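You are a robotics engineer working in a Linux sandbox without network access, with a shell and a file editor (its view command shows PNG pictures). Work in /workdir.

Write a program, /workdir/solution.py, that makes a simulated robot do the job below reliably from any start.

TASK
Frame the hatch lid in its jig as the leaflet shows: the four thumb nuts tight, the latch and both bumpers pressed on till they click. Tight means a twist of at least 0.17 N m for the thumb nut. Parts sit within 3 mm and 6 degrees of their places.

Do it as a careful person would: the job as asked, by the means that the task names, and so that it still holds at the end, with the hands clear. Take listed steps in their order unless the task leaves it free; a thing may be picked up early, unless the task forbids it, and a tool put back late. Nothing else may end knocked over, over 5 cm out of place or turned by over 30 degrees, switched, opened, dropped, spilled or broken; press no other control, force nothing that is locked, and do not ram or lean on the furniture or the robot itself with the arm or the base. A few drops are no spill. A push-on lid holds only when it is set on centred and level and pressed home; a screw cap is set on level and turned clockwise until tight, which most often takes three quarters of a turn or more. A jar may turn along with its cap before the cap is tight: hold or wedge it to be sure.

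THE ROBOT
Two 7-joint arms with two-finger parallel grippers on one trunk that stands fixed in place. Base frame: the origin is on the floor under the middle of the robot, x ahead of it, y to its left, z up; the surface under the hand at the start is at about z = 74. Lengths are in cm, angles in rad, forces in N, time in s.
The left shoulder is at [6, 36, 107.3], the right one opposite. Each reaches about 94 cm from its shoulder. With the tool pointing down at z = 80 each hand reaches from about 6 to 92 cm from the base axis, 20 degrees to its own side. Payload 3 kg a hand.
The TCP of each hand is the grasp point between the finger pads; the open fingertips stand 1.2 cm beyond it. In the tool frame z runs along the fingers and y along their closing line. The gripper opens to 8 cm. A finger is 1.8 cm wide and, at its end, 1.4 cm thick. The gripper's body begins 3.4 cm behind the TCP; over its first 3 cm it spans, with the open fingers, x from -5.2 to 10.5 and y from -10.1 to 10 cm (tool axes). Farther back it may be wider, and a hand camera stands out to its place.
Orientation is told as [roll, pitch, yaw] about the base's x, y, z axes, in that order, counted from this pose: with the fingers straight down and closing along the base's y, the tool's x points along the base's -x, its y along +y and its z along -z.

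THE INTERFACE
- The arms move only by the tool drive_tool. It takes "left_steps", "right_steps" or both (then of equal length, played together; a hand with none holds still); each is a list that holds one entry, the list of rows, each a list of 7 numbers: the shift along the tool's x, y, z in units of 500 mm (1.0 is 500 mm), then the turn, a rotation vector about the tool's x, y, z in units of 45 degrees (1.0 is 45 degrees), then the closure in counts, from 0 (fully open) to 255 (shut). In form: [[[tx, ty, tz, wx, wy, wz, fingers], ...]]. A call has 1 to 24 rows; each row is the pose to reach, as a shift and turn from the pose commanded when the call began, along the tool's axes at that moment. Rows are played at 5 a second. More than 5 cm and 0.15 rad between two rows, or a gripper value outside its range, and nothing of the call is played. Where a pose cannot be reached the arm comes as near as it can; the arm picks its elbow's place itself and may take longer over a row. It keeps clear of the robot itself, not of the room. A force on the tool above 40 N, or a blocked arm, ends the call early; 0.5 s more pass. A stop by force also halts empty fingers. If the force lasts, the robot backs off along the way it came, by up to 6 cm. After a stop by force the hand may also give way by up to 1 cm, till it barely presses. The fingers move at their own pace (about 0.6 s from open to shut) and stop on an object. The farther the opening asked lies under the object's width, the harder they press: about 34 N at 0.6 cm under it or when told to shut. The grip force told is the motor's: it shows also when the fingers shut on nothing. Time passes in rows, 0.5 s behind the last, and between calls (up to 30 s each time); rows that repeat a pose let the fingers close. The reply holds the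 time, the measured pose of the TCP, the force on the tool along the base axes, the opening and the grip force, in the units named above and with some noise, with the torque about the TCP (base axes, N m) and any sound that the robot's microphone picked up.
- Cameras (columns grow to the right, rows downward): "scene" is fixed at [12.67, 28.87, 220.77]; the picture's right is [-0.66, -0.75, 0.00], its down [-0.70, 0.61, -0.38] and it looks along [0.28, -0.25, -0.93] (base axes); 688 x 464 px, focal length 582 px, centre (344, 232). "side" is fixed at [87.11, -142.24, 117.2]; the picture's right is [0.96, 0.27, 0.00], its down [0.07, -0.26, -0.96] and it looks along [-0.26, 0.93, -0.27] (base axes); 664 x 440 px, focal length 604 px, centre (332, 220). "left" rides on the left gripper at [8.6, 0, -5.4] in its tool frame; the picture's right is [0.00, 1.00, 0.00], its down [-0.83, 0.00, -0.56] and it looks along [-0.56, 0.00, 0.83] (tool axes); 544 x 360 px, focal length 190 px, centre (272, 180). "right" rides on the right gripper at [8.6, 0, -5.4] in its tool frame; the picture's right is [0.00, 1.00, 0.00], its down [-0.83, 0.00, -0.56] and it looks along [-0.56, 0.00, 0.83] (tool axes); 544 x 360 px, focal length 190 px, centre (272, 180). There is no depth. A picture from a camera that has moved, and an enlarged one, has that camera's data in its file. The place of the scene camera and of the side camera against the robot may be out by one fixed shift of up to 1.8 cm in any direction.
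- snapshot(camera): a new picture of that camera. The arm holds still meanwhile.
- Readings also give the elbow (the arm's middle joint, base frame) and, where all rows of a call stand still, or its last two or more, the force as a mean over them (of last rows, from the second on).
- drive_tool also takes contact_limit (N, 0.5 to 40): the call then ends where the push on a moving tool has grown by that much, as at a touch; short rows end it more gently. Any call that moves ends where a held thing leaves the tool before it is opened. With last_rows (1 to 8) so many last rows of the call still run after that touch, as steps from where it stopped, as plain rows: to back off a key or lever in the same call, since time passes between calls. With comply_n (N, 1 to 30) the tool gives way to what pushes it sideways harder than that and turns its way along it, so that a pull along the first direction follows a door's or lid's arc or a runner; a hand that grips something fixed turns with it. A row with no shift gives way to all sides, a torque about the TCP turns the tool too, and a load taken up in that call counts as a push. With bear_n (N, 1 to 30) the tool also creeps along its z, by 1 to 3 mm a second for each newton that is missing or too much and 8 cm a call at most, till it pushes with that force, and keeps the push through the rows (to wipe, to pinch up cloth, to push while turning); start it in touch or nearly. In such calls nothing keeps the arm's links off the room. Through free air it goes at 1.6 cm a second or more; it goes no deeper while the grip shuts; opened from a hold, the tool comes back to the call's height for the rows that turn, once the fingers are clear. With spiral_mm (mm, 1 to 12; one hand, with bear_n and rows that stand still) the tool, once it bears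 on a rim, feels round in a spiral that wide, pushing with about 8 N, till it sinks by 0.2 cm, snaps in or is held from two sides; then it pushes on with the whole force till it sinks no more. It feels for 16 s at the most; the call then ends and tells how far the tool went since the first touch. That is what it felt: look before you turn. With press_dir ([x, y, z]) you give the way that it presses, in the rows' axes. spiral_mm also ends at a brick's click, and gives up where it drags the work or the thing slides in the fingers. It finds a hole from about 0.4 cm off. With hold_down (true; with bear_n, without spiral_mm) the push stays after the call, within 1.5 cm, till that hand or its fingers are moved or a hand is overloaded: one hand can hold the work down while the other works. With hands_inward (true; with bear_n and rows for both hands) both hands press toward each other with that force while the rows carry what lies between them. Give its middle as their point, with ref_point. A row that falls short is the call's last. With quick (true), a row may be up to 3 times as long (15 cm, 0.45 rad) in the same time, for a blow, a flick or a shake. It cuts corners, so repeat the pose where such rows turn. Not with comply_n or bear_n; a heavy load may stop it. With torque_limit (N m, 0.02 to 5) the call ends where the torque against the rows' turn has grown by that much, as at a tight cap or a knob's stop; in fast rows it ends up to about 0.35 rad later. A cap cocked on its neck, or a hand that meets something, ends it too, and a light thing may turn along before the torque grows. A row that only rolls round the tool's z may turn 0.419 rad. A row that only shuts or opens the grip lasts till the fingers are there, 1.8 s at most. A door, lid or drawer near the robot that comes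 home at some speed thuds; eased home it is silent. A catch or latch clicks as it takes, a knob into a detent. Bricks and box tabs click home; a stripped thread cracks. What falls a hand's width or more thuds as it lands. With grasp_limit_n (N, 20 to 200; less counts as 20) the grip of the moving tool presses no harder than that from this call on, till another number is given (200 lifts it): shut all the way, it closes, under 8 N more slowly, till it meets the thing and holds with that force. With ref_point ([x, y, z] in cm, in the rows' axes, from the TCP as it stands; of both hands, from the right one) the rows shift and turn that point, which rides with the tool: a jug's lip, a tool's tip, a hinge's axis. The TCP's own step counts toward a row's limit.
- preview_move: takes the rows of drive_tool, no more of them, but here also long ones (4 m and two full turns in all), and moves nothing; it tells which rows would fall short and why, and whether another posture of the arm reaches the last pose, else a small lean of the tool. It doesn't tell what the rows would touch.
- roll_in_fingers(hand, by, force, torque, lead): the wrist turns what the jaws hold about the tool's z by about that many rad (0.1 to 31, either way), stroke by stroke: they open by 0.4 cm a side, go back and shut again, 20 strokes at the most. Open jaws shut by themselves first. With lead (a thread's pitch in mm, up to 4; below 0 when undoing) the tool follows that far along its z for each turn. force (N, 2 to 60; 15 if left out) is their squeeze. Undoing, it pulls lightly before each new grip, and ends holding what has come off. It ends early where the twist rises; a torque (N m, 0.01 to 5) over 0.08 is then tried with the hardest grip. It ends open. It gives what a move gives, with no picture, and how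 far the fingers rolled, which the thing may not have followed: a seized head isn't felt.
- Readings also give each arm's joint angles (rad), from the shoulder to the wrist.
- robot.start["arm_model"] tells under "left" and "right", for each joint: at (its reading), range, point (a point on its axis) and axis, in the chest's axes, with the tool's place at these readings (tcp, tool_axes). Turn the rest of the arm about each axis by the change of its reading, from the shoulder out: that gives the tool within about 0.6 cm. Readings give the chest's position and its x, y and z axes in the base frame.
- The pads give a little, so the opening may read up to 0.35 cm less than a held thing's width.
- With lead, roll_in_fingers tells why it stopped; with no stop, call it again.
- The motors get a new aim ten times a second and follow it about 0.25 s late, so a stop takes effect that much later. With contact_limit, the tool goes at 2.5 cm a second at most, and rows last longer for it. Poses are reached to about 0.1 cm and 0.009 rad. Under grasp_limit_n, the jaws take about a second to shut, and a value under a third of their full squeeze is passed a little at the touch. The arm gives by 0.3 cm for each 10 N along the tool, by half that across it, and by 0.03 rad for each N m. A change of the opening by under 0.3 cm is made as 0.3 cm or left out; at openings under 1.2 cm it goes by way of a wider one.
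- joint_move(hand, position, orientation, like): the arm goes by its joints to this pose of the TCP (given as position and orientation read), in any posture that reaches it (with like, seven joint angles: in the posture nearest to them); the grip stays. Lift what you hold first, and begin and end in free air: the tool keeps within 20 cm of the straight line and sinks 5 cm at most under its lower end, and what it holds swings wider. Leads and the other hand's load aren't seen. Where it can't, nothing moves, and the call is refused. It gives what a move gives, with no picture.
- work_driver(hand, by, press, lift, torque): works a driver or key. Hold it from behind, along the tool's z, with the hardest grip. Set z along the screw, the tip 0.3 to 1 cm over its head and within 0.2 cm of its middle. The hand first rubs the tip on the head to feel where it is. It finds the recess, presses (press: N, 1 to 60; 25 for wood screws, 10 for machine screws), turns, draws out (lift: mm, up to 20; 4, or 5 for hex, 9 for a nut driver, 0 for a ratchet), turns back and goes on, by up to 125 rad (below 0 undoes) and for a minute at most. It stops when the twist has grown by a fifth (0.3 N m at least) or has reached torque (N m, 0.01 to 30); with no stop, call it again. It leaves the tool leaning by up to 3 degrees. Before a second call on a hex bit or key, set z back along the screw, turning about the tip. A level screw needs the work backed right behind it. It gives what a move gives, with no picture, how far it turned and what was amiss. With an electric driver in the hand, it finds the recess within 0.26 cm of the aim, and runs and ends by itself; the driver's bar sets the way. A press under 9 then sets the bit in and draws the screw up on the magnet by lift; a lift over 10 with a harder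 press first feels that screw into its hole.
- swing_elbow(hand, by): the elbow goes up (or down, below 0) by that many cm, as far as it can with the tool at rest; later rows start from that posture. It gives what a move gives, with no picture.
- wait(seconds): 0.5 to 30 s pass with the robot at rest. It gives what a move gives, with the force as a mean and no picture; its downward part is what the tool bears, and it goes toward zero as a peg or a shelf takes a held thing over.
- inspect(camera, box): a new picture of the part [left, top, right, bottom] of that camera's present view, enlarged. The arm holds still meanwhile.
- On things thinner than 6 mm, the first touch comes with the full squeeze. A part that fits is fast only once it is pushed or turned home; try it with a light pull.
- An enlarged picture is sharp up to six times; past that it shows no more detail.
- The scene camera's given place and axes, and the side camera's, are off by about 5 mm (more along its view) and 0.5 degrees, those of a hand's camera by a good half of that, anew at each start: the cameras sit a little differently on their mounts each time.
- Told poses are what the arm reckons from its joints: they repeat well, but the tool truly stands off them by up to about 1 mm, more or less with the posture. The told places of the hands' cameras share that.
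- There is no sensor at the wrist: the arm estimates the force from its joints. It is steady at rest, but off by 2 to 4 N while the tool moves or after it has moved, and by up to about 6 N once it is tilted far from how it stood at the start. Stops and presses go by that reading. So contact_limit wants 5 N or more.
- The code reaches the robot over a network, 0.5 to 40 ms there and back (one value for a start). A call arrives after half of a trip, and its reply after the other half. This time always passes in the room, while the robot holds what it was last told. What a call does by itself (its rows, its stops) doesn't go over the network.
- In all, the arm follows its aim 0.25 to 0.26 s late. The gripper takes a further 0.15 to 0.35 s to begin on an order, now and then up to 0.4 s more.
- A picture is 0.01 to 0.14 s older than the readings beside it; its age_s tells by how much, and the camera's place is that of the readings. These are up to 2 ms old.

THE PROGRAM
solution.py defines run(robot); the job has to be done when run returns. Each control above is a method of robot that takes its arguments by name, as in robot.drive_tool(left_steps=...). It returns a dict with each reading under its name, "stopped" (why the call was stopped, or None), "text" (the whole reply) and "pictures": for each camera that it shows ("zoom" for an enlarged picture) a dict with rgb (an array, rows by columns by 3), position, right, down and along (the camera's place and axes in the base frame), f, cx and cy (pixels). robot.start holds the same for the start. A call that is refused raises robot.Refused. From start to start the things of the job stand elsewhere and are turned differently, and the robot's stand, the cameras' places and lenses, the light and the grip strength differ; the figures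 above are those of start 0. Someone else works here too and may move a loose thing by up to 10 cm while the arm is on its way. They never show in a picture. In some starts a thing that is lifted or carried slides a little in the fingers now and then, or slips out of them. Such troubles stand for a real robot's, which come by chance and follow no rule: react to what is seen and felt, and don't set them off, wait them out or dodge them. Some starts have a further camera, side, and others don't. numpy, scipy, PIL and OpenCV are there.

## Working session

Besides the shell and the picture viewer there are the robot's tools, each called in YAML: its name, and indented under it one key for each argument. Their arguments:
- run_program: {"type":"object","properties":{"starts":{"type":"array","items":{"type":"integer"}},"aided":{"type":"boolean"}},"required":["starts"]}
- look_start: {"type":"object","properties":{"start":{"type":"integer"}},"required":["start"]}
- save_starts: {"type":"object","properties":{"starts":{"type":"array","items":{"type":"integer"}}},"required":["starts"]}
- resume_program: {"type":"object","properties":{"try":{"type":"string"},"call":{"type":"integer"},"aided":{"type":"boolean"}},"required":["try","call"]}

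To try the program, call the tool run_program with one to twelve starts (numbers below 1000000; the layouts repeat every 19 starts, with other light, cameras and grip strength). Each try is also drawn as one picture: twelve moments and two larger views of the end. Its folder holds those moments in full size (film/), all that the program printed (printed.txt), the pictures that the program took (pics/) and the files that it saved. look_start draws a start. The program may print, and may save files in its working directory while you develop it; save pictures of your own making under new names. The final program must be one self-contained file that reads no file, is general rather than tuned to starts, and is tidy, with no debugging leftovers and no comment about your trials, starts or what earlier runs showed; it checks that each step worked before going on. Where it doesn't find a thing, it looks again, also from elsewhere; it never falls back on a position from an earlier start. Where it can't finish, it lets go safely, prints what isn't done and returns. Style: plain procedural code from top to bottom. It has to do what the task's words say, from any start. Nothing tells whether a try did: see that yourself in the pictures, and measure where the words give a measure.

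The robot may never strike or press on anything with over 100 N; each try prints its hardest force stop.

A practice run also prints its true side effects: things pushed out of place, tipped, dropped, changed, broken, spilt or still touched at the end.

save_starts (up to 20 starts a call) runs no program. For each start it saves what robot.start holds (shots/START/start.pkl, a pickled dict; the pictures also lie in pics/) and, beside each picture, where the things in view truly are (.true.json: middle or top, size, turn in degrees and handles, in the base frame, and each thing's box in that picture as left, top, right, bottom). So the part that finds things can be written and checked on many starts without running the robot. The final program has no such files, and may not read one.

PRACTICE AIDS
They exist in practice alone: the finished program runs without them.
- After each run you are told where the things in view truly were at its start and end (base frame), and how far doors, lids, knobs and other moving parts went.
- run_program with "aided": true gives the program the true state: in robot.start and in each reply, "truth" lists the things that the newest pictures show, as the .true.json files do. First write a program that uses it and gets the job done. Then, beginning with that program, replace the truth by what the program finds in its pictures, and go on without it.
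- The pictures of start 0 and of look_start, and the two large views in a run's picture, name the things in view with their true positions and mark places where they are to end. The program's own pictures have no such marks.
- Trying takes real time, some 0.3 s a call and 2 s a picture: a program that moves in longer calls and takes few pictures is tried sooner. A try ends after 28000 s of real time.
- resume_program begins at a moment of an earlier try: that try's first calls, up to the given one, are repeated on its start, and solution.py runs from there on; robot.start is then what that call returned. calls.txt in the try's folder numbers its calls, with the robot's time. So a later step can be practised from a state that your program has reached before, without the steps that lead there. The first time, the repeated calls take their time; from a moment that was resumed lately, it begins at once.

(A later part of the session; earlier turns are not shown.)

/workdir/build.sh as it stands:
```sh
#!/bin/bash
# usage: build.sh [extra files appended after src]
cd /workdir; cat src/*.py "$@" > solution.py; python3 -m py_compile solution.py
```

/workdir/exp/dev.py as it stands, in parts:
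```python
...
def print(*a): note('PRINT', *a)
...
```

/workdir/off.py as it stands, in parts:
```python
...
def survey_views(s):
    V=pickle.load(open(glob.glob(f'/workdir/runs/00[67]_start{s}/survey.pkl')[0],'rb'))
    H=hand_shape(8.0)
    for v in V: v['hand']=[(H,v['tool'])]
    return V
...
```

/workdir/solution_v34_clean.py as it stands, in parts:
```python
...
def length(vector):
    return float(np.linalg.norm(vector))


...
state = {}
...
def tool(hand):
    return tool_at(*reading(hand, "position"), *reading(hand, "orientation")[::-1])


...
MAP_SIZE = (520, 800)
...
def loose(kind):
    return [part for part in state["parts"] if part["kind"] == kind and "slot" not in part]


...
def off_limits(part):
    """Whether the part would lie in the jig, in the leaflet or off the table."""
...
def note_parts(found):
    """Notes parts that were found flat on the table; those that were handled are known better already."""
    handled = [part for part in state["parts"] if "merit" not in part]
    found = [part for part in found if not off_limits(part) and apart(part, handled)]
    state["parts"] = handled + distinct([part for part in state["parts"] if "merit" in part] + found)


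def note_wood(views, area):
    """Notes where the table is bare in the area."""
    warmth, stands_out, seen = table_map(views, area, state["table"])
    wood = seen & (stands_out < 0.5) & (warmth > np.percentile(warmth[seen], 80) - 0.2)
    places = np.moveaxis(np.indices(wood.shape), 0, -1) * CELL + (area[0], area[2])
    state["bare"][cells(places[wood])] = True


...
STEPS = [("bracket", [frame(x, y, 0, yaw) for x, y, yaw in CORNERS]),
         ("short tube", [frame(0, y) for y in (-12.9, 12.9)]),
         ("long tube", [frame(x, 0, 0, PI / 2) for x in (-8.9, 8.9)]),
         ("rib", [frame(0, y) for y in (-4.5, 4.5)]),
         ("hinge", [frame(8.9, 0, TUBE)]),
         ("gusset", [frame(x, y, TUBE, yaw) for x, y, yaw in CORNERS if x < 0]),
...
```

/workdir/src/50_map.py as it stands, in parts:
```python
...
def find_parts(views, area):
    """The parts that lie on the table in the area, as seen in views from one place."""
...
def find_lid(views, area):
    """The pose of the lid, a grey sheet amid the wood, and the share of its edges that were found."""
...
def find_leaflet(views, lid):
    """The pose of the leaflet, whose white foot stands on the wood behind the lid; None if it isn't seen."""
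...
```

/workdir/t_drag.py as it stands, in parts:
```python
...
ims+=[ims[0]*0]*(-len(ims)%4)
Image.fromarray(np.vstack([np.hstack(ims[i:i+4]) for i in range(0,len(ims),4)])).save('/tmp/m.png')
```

```bash
cd /workdir && cat > t_det2.py <<'E'
from t_h2 import *
from multiprocessing import Pool
def one(s):
    V=survey_views(s); state.update(table=74.0,parts=[],leaflet=None,bare=np.zeros(MAP_SIZE,bool),wall=np.inf)
    Ws=[V[k:k+6] for k in range(0,36,6)]; A=[(e[0]-22,e[0]+28,e[1]-34,e[1]+34) for W in Ws for e in [W[0]['camera'][:3,3]]]
    state['lid']=max([find_lid(W,a) for W,a in zip(Ws[:2],A)],key=lambda l:l[1])[0]
    for W in sorted(Ws,key=lambda W:length(W[0]['camera'][:2,3]-state['lid'][:2,3]-(10,0))):
        if state['leaflet'] is None: state['leaflet']=find_leaflet(W,state['lid'])
    for W,a in zip(Ws,A): note_wood(W,a)
    for W,a in zip(Ws,A): note_parts(find_parts(W,a))
    print(s,{k:[(round(p['share'],2),*np.int32(p['pose'][:2,3]-state['lid'][:2,3]).tolist()) for p in loose(k)] for k,sl in STEPS if len(loose(k))!=len(sl)},flush=True)
with Pool(2) as p: p.map(one,range(19),1)
E
OMP_NUM_THREADS=1 timeout 570 python3 t_det2.py 2>&1 | cut -c1-260
```

```text
0 {'short tube': [(0.7, 11, 48)], 'long tube': [(0.58, 3, -55)]}
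1 {'bracket': [(0.59, -5, 26), (0.55, 3, 41)], 'long tube': [], 'gusset': [(0.79, 10, 54), (0.74, 17, 26), (0.63, 22, 34)]}
2 {'long tube': [(0.71, -7, -32)], 'rib': [(0.63, -1, -38)], 'nut': [(0.62, -13, -2), (0.55, -3, -51)]}
3 {'short tube': [(0.72, -5, 18)], 'long tube': [(0.87, -1, -21)], 'nut': [(0.81, -16, -32), (0.68, -2, -50), (0.64, 3, -54)]}
4 {'rib': [(0.85, -11, -24), (0.79, 26, -25), (0.54, -24, -64)]}
5 {'long tube': [(0.84, -16, -23)], 'rib': [(0.82, 9, -46)]}
7 {'short tube': [(0.88, -16, 24)], 'long tube': []}
6 {}
8 {'long tube': [(0.82, 17, -11), (0.83, 2, -22), (0.5, 33, 23)]}
9 {'bracket': [(0.55, 20, 39)], 'short tube': [(0.77, -12, 21), (0.62, -9, 32), (0.46, 19, 28), (0.39, -43, -24), (0.38, -43, 5)], 'long tube': [(0.92, -2, -20), (0.85, -8, -31), (0.85, 19, -33)], 'rib': [], 'latch': []}
10 {'bracket': [(0.8, 0, 21), (0.73, -14, 23), (0.71, -7, 47)], 'long tube': [], 'rib': [(0.82, -15, -40), (0.81, 2, -31), (0.74, 18, -42)], 'nut': [(0.64, -17, -26), (0.55, -7, -40), (0.5, -1, -37)]}
12 {'long tube': [(0.8, 5, -28)], 'rib': []}
11 {}
13 {'bracket': [(0.7, -1, 17), (0.63, -17, 32), (0.58, 8, 30)], 'long tube': [(0.89, -9, -17)], 'rib': [(0.91, -11, -34)]}
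14 {'bracket': [(0.75, 12, 31), (0.74, 0, 19), (0.63, 20, 19)], 'long tube': [(0.76, -11, -26)], 'nut': [(0.65, -13, -45), (0.67, 4, -16)], 'bumper': [(0.8, 3, -43)]}
16 {'bracket': [(0.63, -1, 27), (0.62, -1, 33), (0.61, 4, 37)], 'short tube': [(0.73, -9, 25), (0.71, -3, 52), (0.4, -43, -19), (0.4, -43, 10)], 'long tube': []}
15 {'bracket': [(0.54, -17, 22), (0.52, 12, 32), (0.51, 0, 29)], 'rib': [(0.92, -13, -29)], 'nut': [(0.69, -19, -19), (0.58, 14, -33), (0.47, -23, 7)]}
17 {'bracket': [(0.61, -13, 46), (0.63, -16, 28), (0.56, -3, 22)], 'short tube': [(0.65, -16, 8), (0.63, -15, 23), (0.4, -43, 0)], 'long tube': [(0.68, 20, -39)], 'rib': [(0.81, 1, -27)], 'gusset': [(0.86, 4, 40)], 'bumper': [(0.76, -16, -42), (0.69, 2, -37), 
18 {'bracket': [(0.57, -1, 27), (0.54, -10, 22), (0.5, -12, 31)], 'nut': [(0.63, -18, -24), (0.62, -11, -37), (0.6, -18, -45)]}
```

```bash
cd /workdir && cat > t_det3.py <<'E'
from t_h2 import *
from multiprocessing import Pool
G=find_parts.__globals__; _d=G['distinct']
def one(s):
    V=survey_views(s); state.update(table=74.0,parts=[],leaflet=None,bare=np.ones(MAP_SIZE,bool),wall=np.inf)
    Ws=[V[k:k+6] for k in range(0,36,6)]; A=[(e[0]-22,e[0]+28,e[1]-34,e[1]+34) for W in Ws for e in [W[0]['camera'][:3,3]]]
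    lid=state['lid']=max([find_lid(W,a) for W,a in zip(Ws[:2],A)],key=lambda l:l[1])[0]
    G['distinct']=lambda p:p; raw=sum([find_parts(W,a) for W,a in zip(Ws,A)],[]); G['distinct']=_d
    raw=[p for p in raw if not off_limits(p) and -24<p['pose'][0,3]-lid[0,3]<23 and p['pose'][1,3]-lid[1,3]<61]
    old=_d([p for p in raw if p['share']>.45 or p['kind']=='nut']); new=_d(raw)
    tag=lambda P,Q:[(p['kind'],round(p['share'],2),*np.int32(p['pose'][:2,3]-lid[:2,3]).tolist()) for p in P if not any(p is q for q in Q)]
    print(s,len(old),len(new),'gained',tag(new,old),'lost',tag(old,new),flush=True)
with Pool(2) as p: p.map(one,range(19),1)
E
OMP_NUM_THREADS=1 timeout 570 python3 t_det3.py 2>&1 | cut -c1-260
```

```text
0 20 20 gained [] lost []
1 20 20 gained [] lost []
2 17 17 gained [] lost []
3 20 20 gained [] lost []
4 20 21 gained [('rib', 0.44, 22, -11)] lost []
5 20 20 gained [] lost []
7 20 20 gained [] lost []
6 19 20 gained [('long tube', 0.45, 22, -12)] lost []
8 20 20 gained [] lost []
9 20 20 gained [] lost []
10 20 20 gained [] lost []
12 20 21 gained [('short tube', 0.41, 19, -21)] lost []
11 20 20 gained [] lost []
13 18 18 gained [] lost []
14 19 19 gained [] lost []
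16 19 19 gained [] lost []
15 20 20 gained [] lost []
17 19 19 gained [] lost []
18 19 19 gained [] lost []
```

```bash
cd /workdir && ./build.sh; rm -rf src_v35; cp -r src src_v35; diff solution.py solution_v34_clean.py; cat > ends.py <<'E'
# usage: ends.py RUNGLOB -> the lid in the last hand pictures, laid flat
import sys,glob,json,re,cv2,numpy as np
from PIL import Image
ims=[]
for d in sorted(glob.glob('runs/'+sys.argv[1])):
    fs=sorted(glob.glob(d+'/pics/*.png'),key=lambda f:int(f.split('/')[-1].split('_')[0]))[-5:-1]
    J=[json.load(open(f[:-3]+'json')) for f in fs]; out=np.zeros((360,544,3),np.uint8)
    for f,j in zip(fs,J):
        if np.abs(np.subtract(j['position'],J[-1]['position'])).max()>.2: continue
        k=j['f']/190; u,v=np.meshgrid(np.arange(544)-272.,np.arange(360)-180.); px=np.float32(np.dstack([u*k+j['cx'],v*k+j['cy']]))
        im=np.array(Image.open(f).convert('RGB')); ok=(px>=0).all(2)&(px<(im.shape[1]-1,im.shape[0]-1)).all(2); out[ok]=cv2.remap(im,px,None,cv2.INTER_LINEAR)[ok]
    cv2.putText(out,d[9:],(5,20),0,.6,(255,255,0),2); ims.append(out)
ims+=[ims[0]*0]*(-len(ims)%3)
M=Image.fromarray(np.vstack([np.hstack(ims[i:i+3]) for i in range(0,len(ims),3)])); M.thumbnail((1400,1400)); M.save('/tmp/m.png')
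E
python3 ends.py '034*'
```

```text
762c762
<         if share > (0.34 if kind == "nut" else 0.38) and count > 30:
---
>         if share > (0.34 if kind == "nut" else 0.45) and count > 30:
```

View /tmp/m.png

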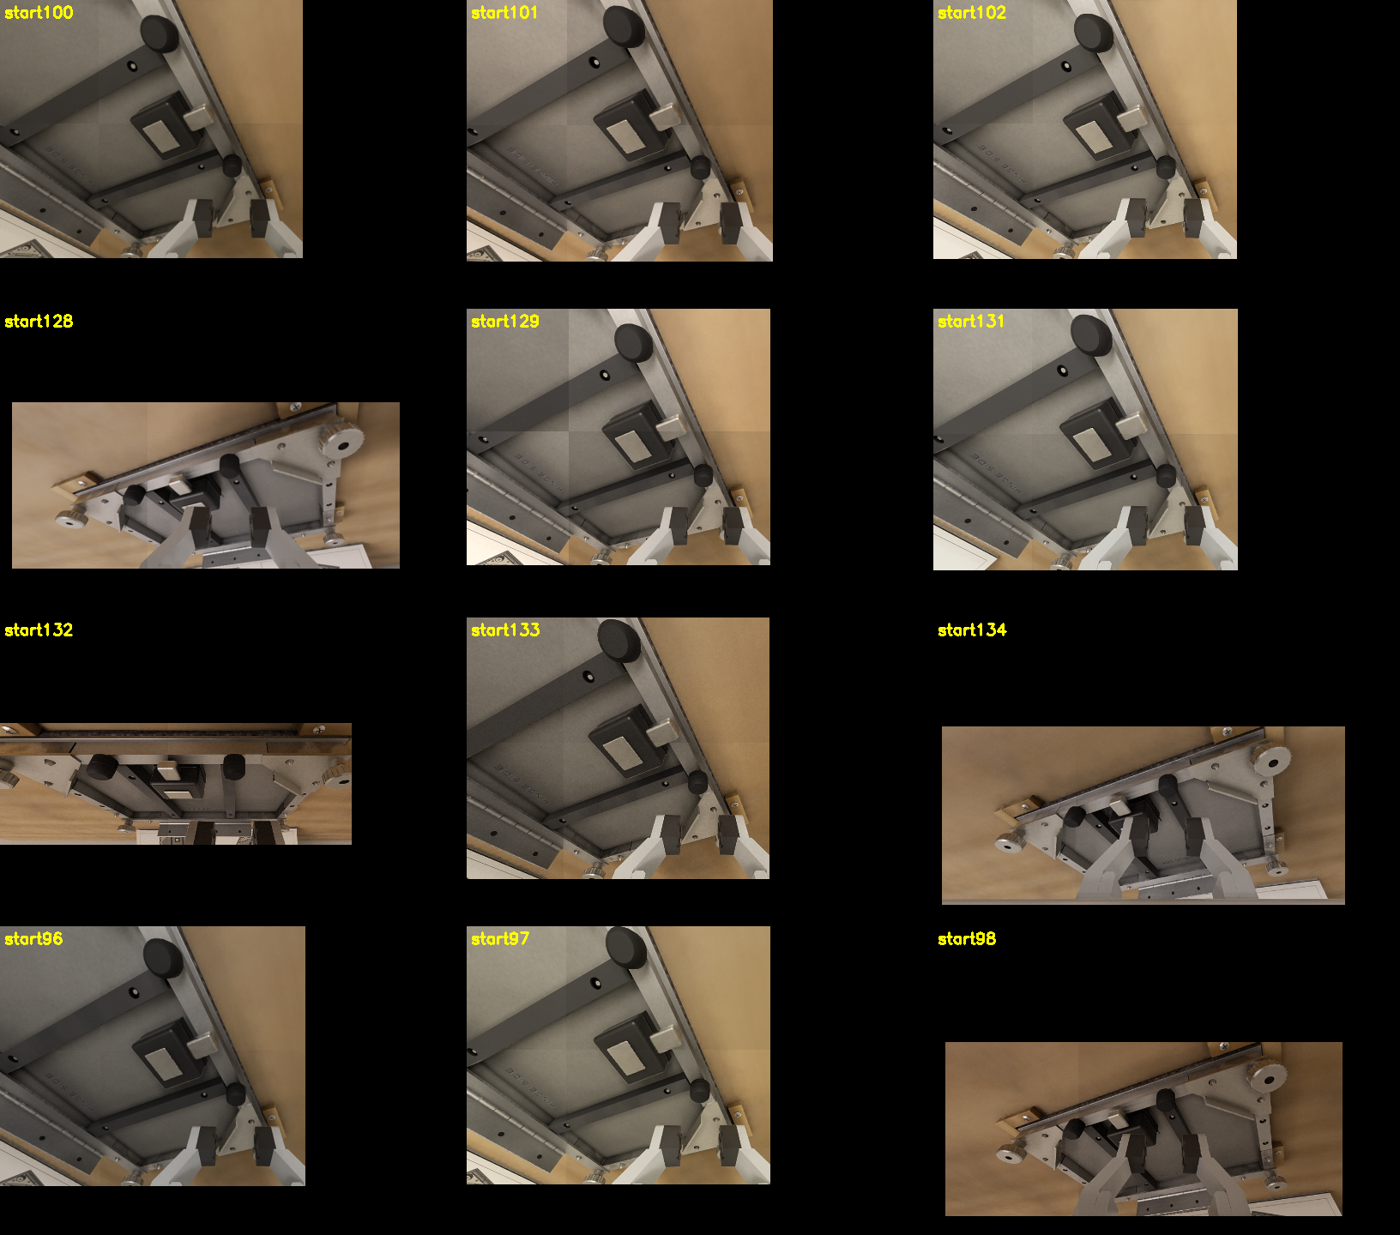

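run_program:
  starts: [137,141,142,143,144,145,146,149,152,154,4070,91013]

```text
start 137: the program ran to its end; ended at 1108 s after 879 calls; force stops 0; side effects: none; picture: runs/036_start137/film.png
truly, at the start (base frame, cm): drilled corner bracket middle [71.4, 30.7, 74.6], turned 134.0 degrees; drilled corner bracket middle [60.4, 24.2, 74.6], turned -178.0 degrees; drilled corner bracket middle [77.2, 42.1, 74.6], turned -156.0 degrees; drilled corner bracket middle [47.8, 23.0, 74.6], turned -155.0 degrees; long frame tube middle [77.3, 3.1, 74.6], turned 99.0 degrees; short frame tube middle [60.7, 31.9, 74.6], turned 25.0 degrees; cross rib middle [49.9, -24.6, 74.6], turned -51.0 degrees; corner gusset middle [59.4, 40.2, 74.6], turned -81.0 degrees; long frame tube middle [69.3, -22.5, 74.6], turned 19.0 degrees; short frame tube middle [50.8, 50.5, 74.6], turned 39.0 degrees; cross rib middle [87.4, -25.6, 74.6], turned 158.0 degrees; corner gusset middle [45.0, 35.1, 74.6], turned 20.0 degrees; lid hinge middle [45.4, -0.6, 75.3], turned -89.0 degrees; slam latch middle [78.6, -51.8, 75.4], turned 64.0 degrees; thumb nut middle [53.3, -37.5, 74.9], turned -168.0 degrees; thumb nut middle [61.8, -30.5, 74.9], turned -98.0 degrees
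truly, at the end (base frame, cm): drilled corner bracket middle [67.5, -10.6, 75.5], turned 90.0 degrees; drilled corner bracket middle [67.7, 10.4, 75.5], turned 180.0 degrees; drilled corner bracket middle [54.4, -10.5, 75.5], turned 0.0 degrees; drilled corner bracket middle [54.6, 10.6, 75.5], turned -90.0 degrees; long frame tube middle [52.1, 0.0, 75.5], turned 90.0 degrees; short frame tube middle [61.2, 12.9, 75.5], turned 0.0 degrees; cross rib middle [61.0, -4.5, 75.5], turned 180.0 degrees; corner gusset middle [54.7, 10.5, 76.8], turned -90.0 degrees; long frame tube middle [70.0, -0.1, 75.5], turned 90.0 degrees; short frame tube middle [61.0, -12.9, 75.5], turned 0.0 degrees; cross rib middle [61.0, 4.5, 75.5], turned 0.0 degrees; corner gusset middle [54.5, -10.3, 76.8], turned 0.0 degrees; lid hinge middle [70.2, -0.1, 77.5], turned -90.0 degrees; slam latch middle [54.3, 0.1, 76.4], turned -91.0 degrees; thumb nut middle [70.0, 12.9, 77.3], turned 145.0 degrees; thumb nut middle [52.2, 13.0, 77.3], turned -121.0 degrees
fitted: bracket
fitted: bracket
fitted: bracket
fitted: bracket
fitted: short tube
fitted: short tube
fitted: long tube
fitted: long tube
fitted: rib
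fitted: rib
fitted: hinge
fitted: gusset
fitted: gusset
fitted: nut
fitted: nut
fitted: nut
fitted: nut
fitted: latch
fitted: bumper
fitted: bumper
the lid is framed

start 141: the program ran to its end; ended at 1089 s after 881 calls; force stops 0; side effects: none; picture: runs/036_start141/film.png
truly, at the start (base frame, cm): drilled corner bracket middle [41.5, 33.1, 74.6], turned 66.0 degrees; drilled corner bracket middle [65.0, 28.4, 74.6], turned 28.0 degrees; drilled corner bracket middle [66.4, 49.1, 74.6], turned -11.0 degrees; drilled corner bracket middle [61.1, 1.3, 74.6], turned 179.0 degrees; long frame tube middle [63.0, -12.0, 74.6], turned 85.0 degrees; short frame tube middle [28.8, 31.3, 74.6], turned 150.0 degrees; cross rib middle [27.4, -20.2, 74.6], turned -117.0 degrees; corner gusset middle [35.4, 48.5, 74.6], turned -105.0 degrees; long frame tube middle [48.9, -22.2, 74.6], turned -1.0 degrees; short frame tube middle [53.1, 24.8, 74.6], turned -48.0 degrees; cross rib middle [52.1, -34.5, 74.6], turned -14.0 degrees; corner gusset middle [51.6, 35.2, 74.6], turned -68.0 degrees; lid hinge middle [29.1, 10.1, 75.3], turned -91.0 degrees; slam latch middle [60.2, -48.9, 75.4], turned -28.0 degrees; thumb nut middle [37.3, -50.8, 74.9], turned 45.0 degrees; thumb nut middle [37.8, -39.8, 74.9], turned -2.0 degrees
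truly, at the end (base frame, cm): drilled corner bracket middle [39.5, 10.6, 75.5], turned -90.0 degrees; drilled corner bracket middle [52.6, -10.5, 75.5], turned 90.0 degrees; drilled corner bracket middle [52.6, 10.6, 75.5], turned -180.0 degrees; drilled corner bracket middle [39.5, -10.5, 75.5], turned 0.0 degrees; long frame tube middle [37.1, 0.1, 75.5], turned 90.0 degrees; short frame tube middle [46.0, -12.8, 75.5], turned 1.0 degrees; cross rib middle [46.0, 4.6, 75.5], turned -180.0 degrees; corner gusset middle [39.6, -10.4, 76.8], turned 0.0 degrees; long frame tube middle [54.9, 0.1, 75.5], turned -90.0 degrees; short frame tube middle [46.0, 13.0, 75.5], turned 180.0 degrees; cross rib middle [45.9, -4.4, 75.5], turned -180.0 degrees; corner gusset middle [39.6, 10.5, 76.8], turned -89.0 degrees; lid hinge middle [55.1, 0.1, 77.5], turned -90.0 degrees; slam latch middle [39.2, 0.1, 76.4], turned -90.0 degrees; thumb nut middle [54.9, 13.0, 77.3], turned 96.0 degrees; thumb nut middle [37.1, 13.0, 77.3], turned 23.0 degrees
fitted: bracket
fitted: bracket
fitted: bracket
fitted: bracket
fitted: short tube
fitted: short tube
fitted: long tube
fitted: long tube
fitted: rib
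fitted: rib
fitted: hinge
fitted: gusset
fitted: gusset
fitted: nut
fitted: nut
fitted: nut
fitted: nut
fitted: latch
fitted: bumper
fitted: bumper
the lid is framed

start 142: the program ran to its end; ended at 1238 s after 966 calls; force stops 0; side effects: none; picture: runs/036_start142/film.png
truly, at the start (base frame, cm): drilled corner bracket middle [83.7, 28.1, 74.6], turned 49.0 degrees; drilled corner bracket middle [83.3, 48.1, 74.6], turned 167.0 degrees; drilled corner bracket middle [84.7, 11.4, 74.6], turned -80.0 degrees; drilled corner bracket middle [88.0, 37.5, 74.6], turned -93.0 degrees; long frame tube middle [63.6, -10.8, 74.6], turned -3.0 degrees; short frame tube middle [56.4, 42.0, 74.6], turned 21.0 degrees; cross rib middle [74.1, -14.7, 74.6], turned 178.0 degrees; corner gusset middle [67.9, 56.7, 74.6], turned -13.0 degrees; long frame tube middle [57.2, -21.4, 74.6], turned -120.0 degrees; short frame tube middle [53.3, 31.4, 74.6], turned 179.0 degrees; cross rib middle [85.9, -23.6, 74.6], turned -17.0 degrees; corner gusset middle [68.3, 36.2, 74.6], turned -27.0 degrees; lid hinge middle [46.1, 26.0, 75.3], turned 88.0 degrees; slam latch middle [83.8, -9.4, 75.4], turned 69.0 degrees; thumb nut middle [71.6, -36.2, 74.9], turned -122.0 degrees; thumb nut middle [55.9, -40.2, 74.9], turned -104.0 degrees
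truly, at the end (base frame, cm): drilled corner bracket middle [59.4, 20.6, 75.5], turned -90.0 degrees; drilled corner bracket middle [59.5, -0.5, 75.5], turned 0.0 degrees; drilled corner bracket middle [72.5, 20.6, 75.5], turned 180.0 degrees; drilled corner bracket middle [72.6, -0.5, 75.5], turned 90.0 degrees; long frame tube middle [74.9, 10.1, 75.5], turned -90.0 degrees; short frame tube middle [66.0, -2.8, 75.5], turned 0.0 degrees; cross rib middle [66.0, 5.5, 75.5], turned 0.0 degrees; corner gusset middle [59.6, -0.3, 76.8], turned 0.0 degrees; long frame tube middle [57.1, 10.0, 75.5], turned -90.0 degrees; short frame tube middle [66.0, 22.9, 75.5], turned 180.0 degrees; cross rib middle [66.0, 14.5, 75.5], turned 0.0 degrees; corner gusset middle [59.6, 20.5, 76.8], turned -90.0 degrees; lid hinge middle [75.1, 10.1, 77.5], turned -90.0 degrees; slam latch middle [59.2, 10.0, 76.4], turned -90.0 degrees; thumb nut middle [57.1, -2.9, 77.3], turned -121.0 degrees; thumb nut middle [74.9, -2.8, 77.3], turned -126.0 degrees
fitted: bracket
fitted: bracket
fitted: bracket
fitted: bracket
fitted: short tube
fitted: short tube
fitted: long tube
fitted: long tube
fitted: rib
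fitted: rib
fitted: hinge
fitted: gusset
the gusset slipped out of the fingers
fitted: gusset
fitted: nut
fitted: nut
fitted: nut
fitted: nut
fitted: latch
fitted: bumper
fitted: bumper
the lid is framed

start 143: the program ran to its end; ended at 1182 s after 932 calls; force stops 0; side effects: none; picture: runs/036_start143/film.png
truly, at the start (base frame, cm): drilled corner bracket middle [56.1, 40.3, 74.6], turned 174.0 degrees; drilled corner bracket middle [83.7, 9.2, 74.6], turned -149.0 degrees; drilled corner bracket middle [54.6, 19.8, 74.6], turned -14.0 degrees; drilled corner bracket middle [69.6, 17.9, 74.6], turned -9.0 degrees; long frame tube middle [76.7, -27.1, 74.6], turned -154.0 degrees; short frame tube middle [54.5, 29.8, 74.6], turned 35.0 degrees; cross rib middle [68.1, -37.0, 74.6], turned 9.0 degrees; corner gusset middle [64.7, 35.7, 74.6], turned 2.0 degrees; long frame tube middle [83.9, -48.8, 74.6], turned 56.0 degrees; short frame tube middle [79.6, 20.2, 74.6], turned 93.0 degrees; cross rib middle [50.1, -46.1, 74.6], turned -93.0 degrees; corner gusset middle [76.8, 38.7, 74.6], turned 134.0 degrees; lid hinge middle [48.0, -16.3, 75.3], turned 72.0 degrees; slam latch middle [82.8, -35.8, 75.4], turned 140.0 degrees; thumb nut middle [80.3, -10.5, 74.9], turned -80.0 degrees; thumb nut middle [58.4, -46.7, 74.9], turned 177.0 degrees
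truly, at the end (base frame, cm): drilled corner bracket middle [59.4, -15.4, 75.5], turned 0.0 degrees; drilled corner bracket middle [72.5, -15.5, 75.5], turned 90.0 degrees; drilled corner bracket middle [72.5, 5.6, 75.5], turned 180.0 degrees; drilled corner bracket middle [59.4, 5.6, 75.5], turned -90.0 degrees; long frame tube middle [74.9, -5.0, 75.5], turned -90.0 degrees; short frame tube middle [66.0, 8.0, 75.5], turned 0.0 degrees; cross rib middle [66.0, -9.4, 75.5], turned 180.0 degrees; corner gusset middle [59.6, 5.5, 76.8], turned -90.0 degrees; long frame tube middle [57.1, -4.8, 75.5], turned 90.0 degrees; short frame tube middle [65.9, -17.8, 75.5], turned 180.0 degrees; cross rib middle [66.0, -0.4, 75.5], turned 180.0 degrees; corner gusset middle [59.5, -15.3, 76.8], turned -1.0 degrees; lid hinge middle [75.1, -5.0, 77.5], turned -90.0 degrees; slam latch middle [59.2, -4.9, 76.4], turned -90.0 degrees; thumb nut middle [74.9, 7.9, 77.3], turned -56.0 degrees; thumb nut middle [57.1, 8.0, 77.3], turned 154.0 degrees
fitted: bracket
fitted: bracket
fitted: bracket
fitted: bracket
the short tube is not where it was
fitted: short tube
fitted: short tube
fitted: long tube
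fitted: long tube
fitted: rib
fitted: rib
fitted: hinge
fitted: gusset
fitted: gusset
fitted: nut
fitted: nut
fitted: nut
fitted: nut
fitted: latch
fitted: bumper
fitted: bumper
the lid is framed

start 144: the program ran to its end; ended at 1137 s after 937 calls; force stops 0; side effects: none; picture: runs/036_start144/film.png
truly, at the start (base frame, cm): drilled corner bracket middle [74.8, 47.1, 74.6], turned 5.0 degrees; drilled corner bracket middle [43.4, 54.6, 74.6], turned 85.0 degrees; drilled corner bracket middle [54.0, 28.2, 74.6], turned -107.0 degrees; drilled corner bracket middle [35.1, 32.0, 74.6], turned 119.0 degrees; long frame tube middle [70.0, 1.9, 74.6], turned -73.0 degrees; short frame tube middle [69.1, 27.8, 74.6], turned -3.0 degrees; cross rib middle [68.0, -26.1, 74.6], turned 3.0 degrees; corner gusset middle [39.4, 42.4, 74.6], turned -65.0 degrees; long frame tube middle [31.5, -25.2, 74.6], turned 92.0 degrees; short frame tube middle [44.5, 31.7, 74.6], turned 61.0 degrees; cross rib middle [45.6, -25.1, 74.6], turned 120.0 degrees; corner gusset middle [57.0, 40.6, 74.6], turned -9.0 degrees; lid hinge middle [35.0, 11.7, 75.3], turned -83.0 degrees; slam latch middle [72.8, -37.8, 75.4], turned 108.0 degrees; thumb nut middle [38.8, -46.0, 74.9], turned -61.0 degrees; thumb nut middle [34.6, -36.0, 74.9], turned 42.0 degrees
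truly, at the end (base frame, cm): drilled corner bracket middle [44.6, -5.5, 75.5], turned 0.0 degrees; drilled corner bracket middle [44.5, 15.6, 75.5], turned -90.0 degrees; drilled corner bracket middle [57.7, 15.6, 75.5], turned -180.0 degrees; drilled corner bracket middle [57.7, -5.5, 75.5], turned 90.0 degrees; long frame tube middle [42.2, 5.0, 75.5], turned -90.0 degrees; short frame tube middle [51.1, 18.0, 75.5], turned -1.0 degrees; cross rib middle [51.1, 9.5, 75.5], turned -180.0 degrees; corner gusset middle [44.7, 15.5, 76.8], turned -90.0 degrees; long frame tube middle [60.0, 5.1, 75.5], turned 90.0 degrees; short frame tube middle [51.2, -7.9, 75.5], turned 0.0 degrees; cross rib middle [51.1, 0.6, 75.5], turned 0.0 degrees; corner gusset middle [44.8, -5.4, 76.8], turned 0.0 degrees; lid hinge middle [60.2, 5.1, 77.5], turned -90.0 degrees; slam latch middle [44.4, 5.1, 76.4], turned -90.0 degrees; thumb nut middle [60.0, -7.8, 77.3], turned 72.0 degrees; thumb nut middle [60.0, 18.0, 77.3], turned -4.0 degrees
fitted: bracket
fitted: bracket
fitted: bracket
fitted: bracket
fitted: short tube
fitted: short tube
fitted: long tube
fitted: long tube
fitted: rib
fitted: rib
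the hinge slipped out of the fingers
fitted: hinge
fitted: gusset
fitted: gusset
fitted: nut
fitted: nut
fitted: nut
fitted: nut
fitted: latch
fitted: bumper
fitted: bumper
the lid is framed

start 145: the program ran to its end; ended at 1095 s after 856 calls; force stops 0; side effects: none; picture: runs/036_start145/film.png
truly, at the start (base frame, cm): drilled corner bracket middle [69.5, 50.0, 74.6], turned 168.0 degrees; drilled corner bracket middle [86.3, 42.0, 74.6], turned -49.0 degrees; drilled corner bracket middle [73.0, 38.4, 74.6], turned 131.0 degrees; drilled corner bracket middle [76.1, 63.5, 74.6], turned 45.0 degrees; long frame tube middle [80.8, 24.4, 74.6], turned -98.0 degrees; short frame tube middle [46.9, 45.5, 74.6], turned -178.0 degrees; cross rib middle [79.5, -13.9, 74.6], turned 92.0 degrees; corner gusset middle [52.6, 37.5, 74.6], turned -83.0 degrees; long frame tube middle [71.5, -13.7, 74.6], turned -93.0 degrees; short frame tube middle [67.8, 65.2, 74.6], turned 104.0 degrees; cross rib middle [71.2, -1.7, 74.6], turned -178.0 degrees; corner gusset middle [51.9, 57.2, 74.6], turned 139.0 degrees; lid hinge middle [50.3, 2.3, 75.3], turned -97.0 degrees; slam latch middle [78.2, -29.4, 75.4], turned 98.0 degrees; thumb nut middle [51.9, 21.6, 74.9], turned 15.0 degrees; thumb nut middle [62.7, -14.4, 74.9], turned -3.0 degrees
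truly, at the end (base frame, cm): drilled corner bracket middle [72.5, 25.5, 75.5], turned -179.0 degrees; drilled corner bracket middle [72.6, 4.5, 75.5], turned 90.0 degrees; drilled corner bracket middle [59.4, 25.4, 75.5], turned -89.0 degrees; drilled corner bracket middle [59.6, 4.3, 75.5], turned 0.0 degrees; long frame tube middle [74.9, 15.0, 75.5], turned -90.0 degrees; short frame tube middle [66.1, 2.0, 75.5], turned 0.0 degrees; cross rib middle [66.0, 19.4, 75.5], turned 0.0 degrees; corner gusset middle [59.7, 4.5, 76.8], turned 0.0 degrees; long frame tube middle [57.1, 14.9, 75.5], turned -90.0 degrees; short frame tube middle [65.9, 27.9, 75.5], turned 1.0 degrees; cross rib middle [66.1, 10.4, 75.5], turned -180.0 degrees; corner gusset middle [59.5, 25.3, 76.8], turned -89.0 degrees; lid hinge middle [75.1, 15.0, 77.5], turned -90.0 degrees; slam latch middle [59.2, 14.9, 76.4], turned -90.0 degrees; thumb nut middle [57.0, 27.8, 77.3], turned -27.0 degrees; thumb nut middle [74.8, 27.9, 77.3], turned -28.0 degrees
fitted: bracket
fitted: bracket
fitted: bracket
fitted: bracket
fitted: short tube
fitted: short tube
fitted: long tube
fitted: long tube
fitted: rib
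fitted: rib
fitted: hinge
fitted: gusset
fitted: gusset
fitted: nut
fitted: nut
fitted: nut
fitted: nut
fitted: latch
fitted: bumper
fitted: bumper
the lid is framed

start 146: the program ran to its end; ended at 1207 s after 924 calls; force stops 0; side effects: none; picture: runs/036_start146/film.png
truly, at the start (base frame, cm): drilled corner bracket middle [76.2, 32.6, 74.6], turned 105.0 degrees; drilled corner bracket middle [71.6, 20.7, 74.6], turned 15.0 degrees; drilled corner bracket middle [53.0, 35.7, 74.6], turned 41.0 degrees; drilled corner bracket middle [87.3, -4.7, 74.6], turned -88.0 degrees; long frame tube middle [61.3, -17.7, 74.6], turned -169.0 degrees; short frame tube middle [89.2, 16.7, 74.6], turned -72.0 degrees; cross rib middle [83.7, -25.4, 74.6], turned 28.0 degrees; corner gusset middle [75.0, 50.1, 74.6], turned 91.0 degrees; long frame tube middle [88.4, -38.9, 74.6], turned -78.0 degrees; short frame tube middle [57.9, 46.3, 74.6], turned -152.0 degrees; cross rib middle [59.6, -34.0, 74.6], turned -153.0 degrees; corner gusset middle [86.1, 41.4, 74.6], turned -152.0 degrees; lid hinge middle [49.8, -9.8, 75.3], turned 86.0 degrees; slam latch middle [80.0, -51.3, 75.4], turned -42.0 degrees; thumb nut middle [57.3, -11.2, 74.9], turned -31.0 degrees; thumb nut middle [66.0, -23.9, 74.9], turned -137.0 degrees
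truly, at the end (base frame, cm): drilled corner bracket middle [64.6, -10.5, 75.5], turned 0.0 degrees; drilled corner bracket middle [64.5, 10.6, 75.5], turned -90.0 degrees; drilled corner bracket middle [77.6, 10.7, 75.5], turned -180.0 degrees; drilled corner bracket middle [77.6, -10.4, 75.5], turned 90.0 degrees; long frame tube middle [62.2, 0.1, 75.5], turned -90.0 degrees; short frame tube middle [71.2, -12.8, 75.5], turned 1.0 degrees; cross rib middle [71.1, 4.6, 75.5], turned 0.0 degrees; corner gusset middle [64.7, 10.5, 76.8], turned -89.0 degrees; long frame tube middle [80.0, 0.1, 75.5], turned 90.0 degrees; short frame tube middle [71.1, 13.0, 75.5], turned 0.0 degrees; cross rib middle [71.1, -4.4, 75.5], turned 0.0 degrees; corner gusset middle [64.8, -10.4, 76.8], turned 0.0 degrees; lid hinge middle [80.2, 0.1, 77.5], turned -90.0 degrees; slam latch middle [64.3, 0.1, 76.4], turned -90.0 degrees; thumb nut middle [62.2, 13.0, 77.3], turned 79.0 degrees; thumb nut middle [62.2, -12.8, 77.3], turned -139.0 degrees
fitted: bracket
fitted: bracket
fitted: bracket
the bracket slipped out of the fingers
fitted: bracket
fitted: short tube
fitted: short tube
fitted: long tube
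fitted: long tube
fitted: rib
fitted: rib
fitted: hinge
fitted: gusset
fitted: gusset
fitted: nut
fitted: nut
fitted: nut
fitted: nut
fitted: latch
fitted: bumper
fitted: bumper
the lid is framed

start 149: the program ran to its end; ended at 1322 s after 942 calls; force stops 0; side effects: none; picture: runs/036_start149/film.png
truly, at the start (base frame, cm): drilled corner bracket middle [71.1, 39.6, 74.6], turned -130.0 degrees; drilled corner bracket middle [61.9, 40.8, 74.6], turned 98.0 degrees; drilled corner bracket middle [91.7, 33.0, 74.6], turned 53.0 degrees; drilled corner bracket middle [66.1, 29.1, 74.6], turned -107.0 degrees; long frame tube middle [79.2, -12.9, 74.6], turned -176.0 degrees; short frame tube middle [62.1, 57.0, 74.6], turned 110.0 degrees; cross rib middle [58.4, -29.9, 74.6], turned 172.0 degrees; corner gusset middle [48.6, 40.1, 74.6], turned -71.0 degrees; long frame tube middle [72.5, -19.7, 74.6], turned -176.0 degrees; short frame tube middle [56.6, 30.2, 74.6], turned -98.0 degrees; cross rib middle [53.9, -44.1, 74.6], turned -174.0 degrees; corner gusset middle [74.8, 59.8, 74.6], turned 72.0 degrees; lid hinge middle [47.2, 15.4, 75.3], turned -70.0 degrees; slam latch middle [84.0, -35.3, 75.4], turned -111.0 degrees; thumb nut middle [54.7, -17.0, 74.9], turned 60.0 degrees; thumb nut middle [61.3, -37.0, 74.9], turned 155.0 degrees
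truly, at the end (base frame, cm): drilled corner bracket middle [59.5, 15.5, 75.5], turned -90.0 degrees; drilled corner bracket middle [59.5, -5.5, 75.5], turned -1.0 degrees; drilled corner bracket middle [72.5, -5.6, 75.5], turned 90.0 degrees; drilled corner bracket middle [72.6, 15.5, 75.5], turned 180.0 degrees; long frame tube middle [74.9, 4.9, 75.5], turned -90.0 degrees; short frame tube middle [66.0, -8.0, 75.5], turned 0.0 degrees; cross rib middle [66.0, 0.5, 75.5], turned 0.0 degrees; corner gusset middle [59.6, 15.4, 76.8], turned -90.0 degrees; long frame tube middle [57.2, 5.0, 75.5], turned -90.0 degrees; short frame tube middle [66.1, 17.9, 75.5], turned 180.0 degrees; cross rib middle [66.0, 9.5, 75.5], turned 180.0 degrees; corner gusset middle [59.6, -5.4, 76.8], turned -1.0 degrees; lid hinge middle [75.1, 4.9, 77.5], turned -90.0 degrees; slam latch middle [59.3, 5.0, 76.4], turned -90.0 degrees; thumb nut middle [57.1, -7.9, 77.3], turned 29.0 degrees; thumb nut middle [74.9, -8.0, 77.3], turned -81.0 degrees
fitted: bracket
fitted: bracket
fitted: bracket
fitted: bracket
fitted: short tube
fitted: short tube
fitted: long tube
fitted: long tube
fitted: rib
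fitted: rib
fitted: hinge
fitted: gusset
fitted: gusset
fitted: nut
fitted: nut
fitted: nut
fitted: nut
fitted: latch
fitted: bumper
fitted: bumper
the lid is framed

start 152: the program ran to its end; ended at 1197 s after 888 calls; force stops 0; side effects: none; picture: runs/036_start152/film.png
truly, at the start (base frame, cm): drilled corner bracket middle [42.8, 17.5, 74.6], turned 45.0 degrees; drilled corner bracket middle [56.0, 24.6, 74.6], turned -70.0 degrees; drilled corner bracket middle [43.1, 28.6, 74.6], turned 169.0 degrees; drilled corner bracket middle [68.9, 18.1, 74.6], turned -94.0 degrees; long frame tube middle [73.5, -24.0, 74.6], turned 174.0 degrees; short frame tube middle [72.7, 43.8, 74.6], turned -173.0 degrees; cross rib middle [80.0, -39.0, 74.6], turned -106.0 degrees; corner gusset middle [46.2, 41.8, 74.6], turned -21.0 degrees; long frame tube middle [64.4, -60.5, 74.6], turned -41.0 degrees; short frame tube middle [78.9, 0.6, 74.6], turned 166.0 degrees; cross rib middle [62.9, -35.0, 74.6], turned -173.0 degrees; corner gusset middle [66.8, 32.2, 74.6], turned 59.0 degrees; lid hinge middle [40.5, -4.0, 75.3], turned -92.0 degrees; slam latch middle [70.1, -42.9, 75.4], turned -162.0 degrees; thumb nut middle [56.8, -27.6, 74.9], turned 58.0 degrees; thumb nut middle [50.9, -26.9, 74.9], turned 117.0 degrees
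truly, at the end (base frame, cm): drilled corner bracket middle [54.6, 5.6, 75.5], turned -90.0 degrees; drilled corner bracket middle [54.6, -15.4, 75.5], turned 0.0 degrees; drilled corner bracket middle [67.6, -15.4, 75.5], turned 90.0 degrees; drilled corner bracket middle [67.6, 5.6, 75.5], turned -180.0 degrees; long frame tube middle [70.0, -4.9, 75.5], turned 90.0 degrees; short frame tube middle [61.1, 7.9, 75.5], turned 0.0 degrees; cross rib middle [61.2, -0.4, 75.5], turned 0.0 degrees; corner gusset middle [54.8, 5.4, 76.8], turned -90.0 degrees; long frame tube middle [52.2, -4.9, 75.5], turned -90.0 degrees; short frame tube middle [61.2, -17.8, 75.5], turned 179.0 degrees; cross rib middle [61.2, -9.4, 75.5], turned -180.0 degrees; corner gusset middle [54.7, -15.3, 76.8], turned 0.0 degrees; lid hinge middle [70.3, -4.9, 77.5], turned -90.0 degrees; slam latch middle [54.3, -4.9, 76.4], turned -89.0 degrees; thumb nut middle [70.0, -17.8, 77.3], turned 95.0 degrees; thumb nut middle [52.2, 8.0, 77.3], turned 89.0 degrees
fitted: bracket
fitted: bracket
fitted: bracket
fitted: bracket
fitted: short tube
fitted: short tube
fitted: long tube
fitted: long tube
fitted: rib
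fitted: rib
fitted: hinge
fitted: gusset
fitted: gusset
fitted: nut
fitted: nut
fitted: nut
fitted: nut
fitted: latch
fitted: bumper
fitted: bumper
the lid is framed

start 154: the program ran to its end; ended at 1336 s after 974 calls; force stops 0; side effects: none; picture: runs/036_start154/film.png
truly, at the start (base frame, cm): drilled corner bracket middle [58.3, 45.4, 74.6], turned 83.0 degrees; drilled corner bracket middle [72.7, 25.7, 74.6], turned 91.0 degrees; drilled corner bracket middle [67.8, 35.3, 74.6], turned -163.0 degrees; drilled corner bracket middle [76.9, 51.4, 74.6], turned 159.0 degrees; long frame tube middle [75.7, -19.2, 74.6], turned 0.0 degrees; short frame tube middle [57.1, 27.9, 74.6], turned -178.0 degrees; cross rib middle [89.4, -18.9, 74.6], turned -81.0 degrees; corner gusset middle [56.9, 35.1, 74.6], turned 147.0 degrees; long frame tube middle [64.0, -27.3, 74.6], turned -178.0 degrees; short frame tube middle [56.8, 21.4, 74.6], turned -120.0 degrees; cross rib middle [70.0, -33.0, 74.6], turned 15.0 degrees; corner gusset middle [82.9, 36.0, 74.6], turned 148.0 degrees; lid hinge middle [48.4, 1.0, 75.3], turned 88.0 degrees; slam latch middle [62.2, -15.8, 75.4], turned 19.0 degrees; thumb nut middle [90.7, -32.4, 74.9], turned 142.0 degrees; thumb nut middle [57.4, 2.8, 74.9], turned -172.0 degrees
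truly, at the end (base frame, cm): drilled corner bracket middle [77.5, 15.7, 75.5], turned -180.0 degrees; drilled corner bracket middle [64.4, -5.4, 75.5], turned -1.0 degrees; drilled corner bracket middle [64.4, 15.7, 75.5], turned -90.0 degrees; drilled corner bracket middle [77.5, -5.4, 75.5], turned 90.0 degrees; long frame tube middle [62.1, 5.1, 75.5], turned 90.0 degrees; short frame tube middle [70.9, 18.0, 75.5], turned 0.0 degrees; cross rib middle [70.9, 9.6, 75.5], turned 180.0 degrees; corner gusset middle [64.6, 15.5, 76.8], turned -90.0 degrees; long frame tube middle [79.8, 5.1, 75.5], turned -90.0 degrees; short frame tube middle [70.9, -7.8, 75.5], turned 0.0 degrees; cross rib middle [70.9, 0.6, 75.5], turned 180.0 degrees; corner gusset middle [64.6, -5.3, 76.8], turned 0.0 degrees; lid hinge middle [80.0, 5.1, 77.5], turned -90.0 degrees; slam latch middle [64.2, 5.1, 76.4], turned -90.0 degrees; thumb nut middle [79.8, -7.8, 77.3], turned -136.0 degrees; thumb nut middle [62.1, 18.0, 77.3], turned 138.0 degrees
fitted: bracket
fitted: bracket
fitted: bracket
fitted: bracket
fitted: short tube
fitted: short tube
fitted: long tube
fitted: long tube
fitted: rib
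fitted: rib
fitted: hinge
fitted: gusset
fitted: gusset
fitted: nut
fitted: nut
fitted: nut
fitted: nut
fitted: latch
fitted: bumper
fitted: bumper
the lid is framed

start 4070: the program ran to its end; ended at 1074 s after 884 calls; force stops 0; side effects: none; picture: runs/036_start4070/film.png
truly, at the start (base frame, cm): drilled corner bracket middle [71.4, 30.7, 74.6], turned 134.0 degrees; drilled corner bracket middle [60.4, 24.2, 74.6], turned -178.0 degrees; drilled corner bracket middle [77.1, 42.1, 74.6], turned -156.0 degrees; drilled corner bracket middle [47.8, 23.0, 74.6], turned -155.0 degrees; long frame tube middle [77.3, 3.2, 74.6], turned 99.0 degrees; short frame tube middle [60.7, 31.9, 74.6], turned 25.0 degrees; cross rib middle [49.9, -24.6, 74.6], turned -51.0 degrees; corner gusset middle [59.3, 40.2, 74.6], turned -81.0 degrees; long frame tube middle [69.3, -22.5, 74.6], turned 19.0 degrees; short frame tube middle [50.8, 50.5, 74.6], turned 39.0 degrees; cross rib middle [87.4, -25.6, 74.6], turned 158.0 degrees; corner gusset middle [45.0, 35.1, 74.6], turned 20.0 degrees; lid hinge middle [45.4, -0.6, 75.3], turned -89.0 degrees; slam latch middle [78.6, -51.8, 75.4], turned 64.0 degrees; thumb nut middle [53.3, -37.5, 74.9], turned -168.0 degrees; thumb nut middle [61.8, -30.5, 74.9], turned -98.0 degrees
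truly, at the end (base frame, cm): drilled corner bracket middle [67.5, -10.5, 75.5], turned 90.0 degrees; drilled corner bracket middle [67.5, 10.5, 75.5], turned -180.0 degrees; drilled corner bracket middle [54.4, -10.5, 75.5], turned 0.0 degrees; drilled corner bracket middle [54.4, 10.6, 75.5], turned -90.0 degrees; long frame tube middle [52.0, 0.0, 75.5], turned 90.0 degrees; short frame tube middle [61.0, 12.9, 75.5], turned 180.0 degrees; cross rib middle [60.8, -4.5, 75.5], turned -180.0 degrees; corner gusset middle [54.6, 10.4, 76.8], turned -90.0 degrees; long frame tube middle [69.8, 0.0, 75.5], turned 90.0 degrees; short frame tube middle [60.9, -12.9, 75.5], turned 0.0 degrees; cross rib middle [60.9, 4.5, 75.5], turned 0.0 degrees; corner gusset middle [54.5, -10.4, 76.8], turned 0.0 degrees; lid hinge middle [70.1, 0.0, 77.5], turned -90.0 degrees; slam latch middle [54.1, 0.0, 76.4], turned -90.0 degrees; thumb nut middle [69.8, 12.9, 77.3], turned 145.0 degrees; thumb nut middle [52.0, -12.9, 77.3], turned -119.0 degrees
fitted: bracket
fitted: bracket
fitted: bracket
fitted: bracket
fitted: short tube
fitted: short tube
fitted: long tube
fitted: long tube
fitted: rib
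fitted: rib
fitted: hinge
fitted: gusset
fitted: gusset
fitted: nut
fitted: nut
fitted: nut
fitted: nut
fitted: latch
fitted: bumper
fitted: bumper
the lid is framed

start 91013: the program ran to its end; ended at 1297 s after 995 calls; force stops 0; side effects: none; picture: runs/036_start91013/film.png
truly, at the start (base frame, cm): drilled corner bracket middle [50.7, 30.8, 74.6], turned -78.0 degrees; drilled corner bracket middle [82.1, 33.9, 74.6], turned -133.0 degrees; drilled corner bracket middle [60.2, 40.8, 74.6], turned 88.0 degrees; drilled corner bracket middle [68.3, 47.4, 74.6], turned -3.0 degrees; long frame tube middle [64.4, -11.6, 74.6], turned 20.0 degrees; short frame tube middle [60.8, 28.4, 74.6], turned -35.0 degrees; cross rib middle [60.1, -34.1, 74.6], turned 20.0 degrees; corner gusset middle [71.0, 36.0, 74.6], turned 4.0 degrees; long frame tube middle [82.4, 10.3, 74.6], turned 111.0 degrees; short frame tube middle [84.4, 23.3, 74.6], turned 118.0 degrees; cross rib middle [79.5, -33.3, 74.6], turned 154.0 degrees; corner gusset middle [76.6, 59.6, 74.6], turned -156.0 degrees; lid hinge middle [48.6, 11.5, 75.3], turned -79.0 degrees; slam latch middle [64.9, -24.5, 75.4], turned -47.0 degrees; thumb nut middle [69.5, -45.1, 74.9], turned 95.0 degrees; thumb nut middle [49.7, -23.4, 74.9], turned -131.0 degrees
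truly, at the end (base frame, cm): drilled corner bracket middle [72.7, 20.5, 75.5], turned -180.0 degrees; drilled corner bracket middle [72.7, -0.6, 75.5], turned 90.0 degrees; drilled corner bracket middle [59.5, -0.6, 75.5], turned 0.0 degrees; drilled corner bracket middle [59.5, 20.5, 75.5], turned -90.0 degrees; long frame tube middle [75.1, 9.9, 75.5], turned 90.0 degrees; short frame tube middle [66.2, 22.9, 75.5], turned 0.0 degrees; cross rib middle [66.1, 14.5, 75.5], turned 0.0 degrees; corner gusset middle [59.8, 20.3, 76.8], turned -90.0 degrees; long frame tube middle [57.2, 9.9, 75.5], turned 90.0 degrees; short frame tube middle [66.2, -3.0, 75.5], turned 0.0 degrees; cross rib middle [66.1, 5.5, 75.5], turned 0.0 degrees; corner gusset middle [59.8, -0.5, 76.8], turned 0.0 degrees; lid hinge middle [75.3, 10.0, 77.5], turned -90.0 degrees; slam latch middle [59.3, 10.0, 76.4], turned -90.0 degrees; thumb nut middle [75.0, -2.9, 77.3], turned -132.0 degrees; thumb nut middle [57.2, 22.9, 77.3], turned -85.0 degrees
fitted: bracket
fitted: bracket
fitted: bracket
fitted: bracket
fitted: short tube
the short tube is not where it was
fitted: short tube
fitted: long tube
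fitted: long tube
fitted: rib
fitted: rib
fitted: hinge
fitted: gusset
fitted: gusset
fitted: nut
fitted: nut
fitted: nut
the nut is not where it was
fitted: nut
fitted: latch
fitted: bumper
fitted: bumper
the lid is framed
```

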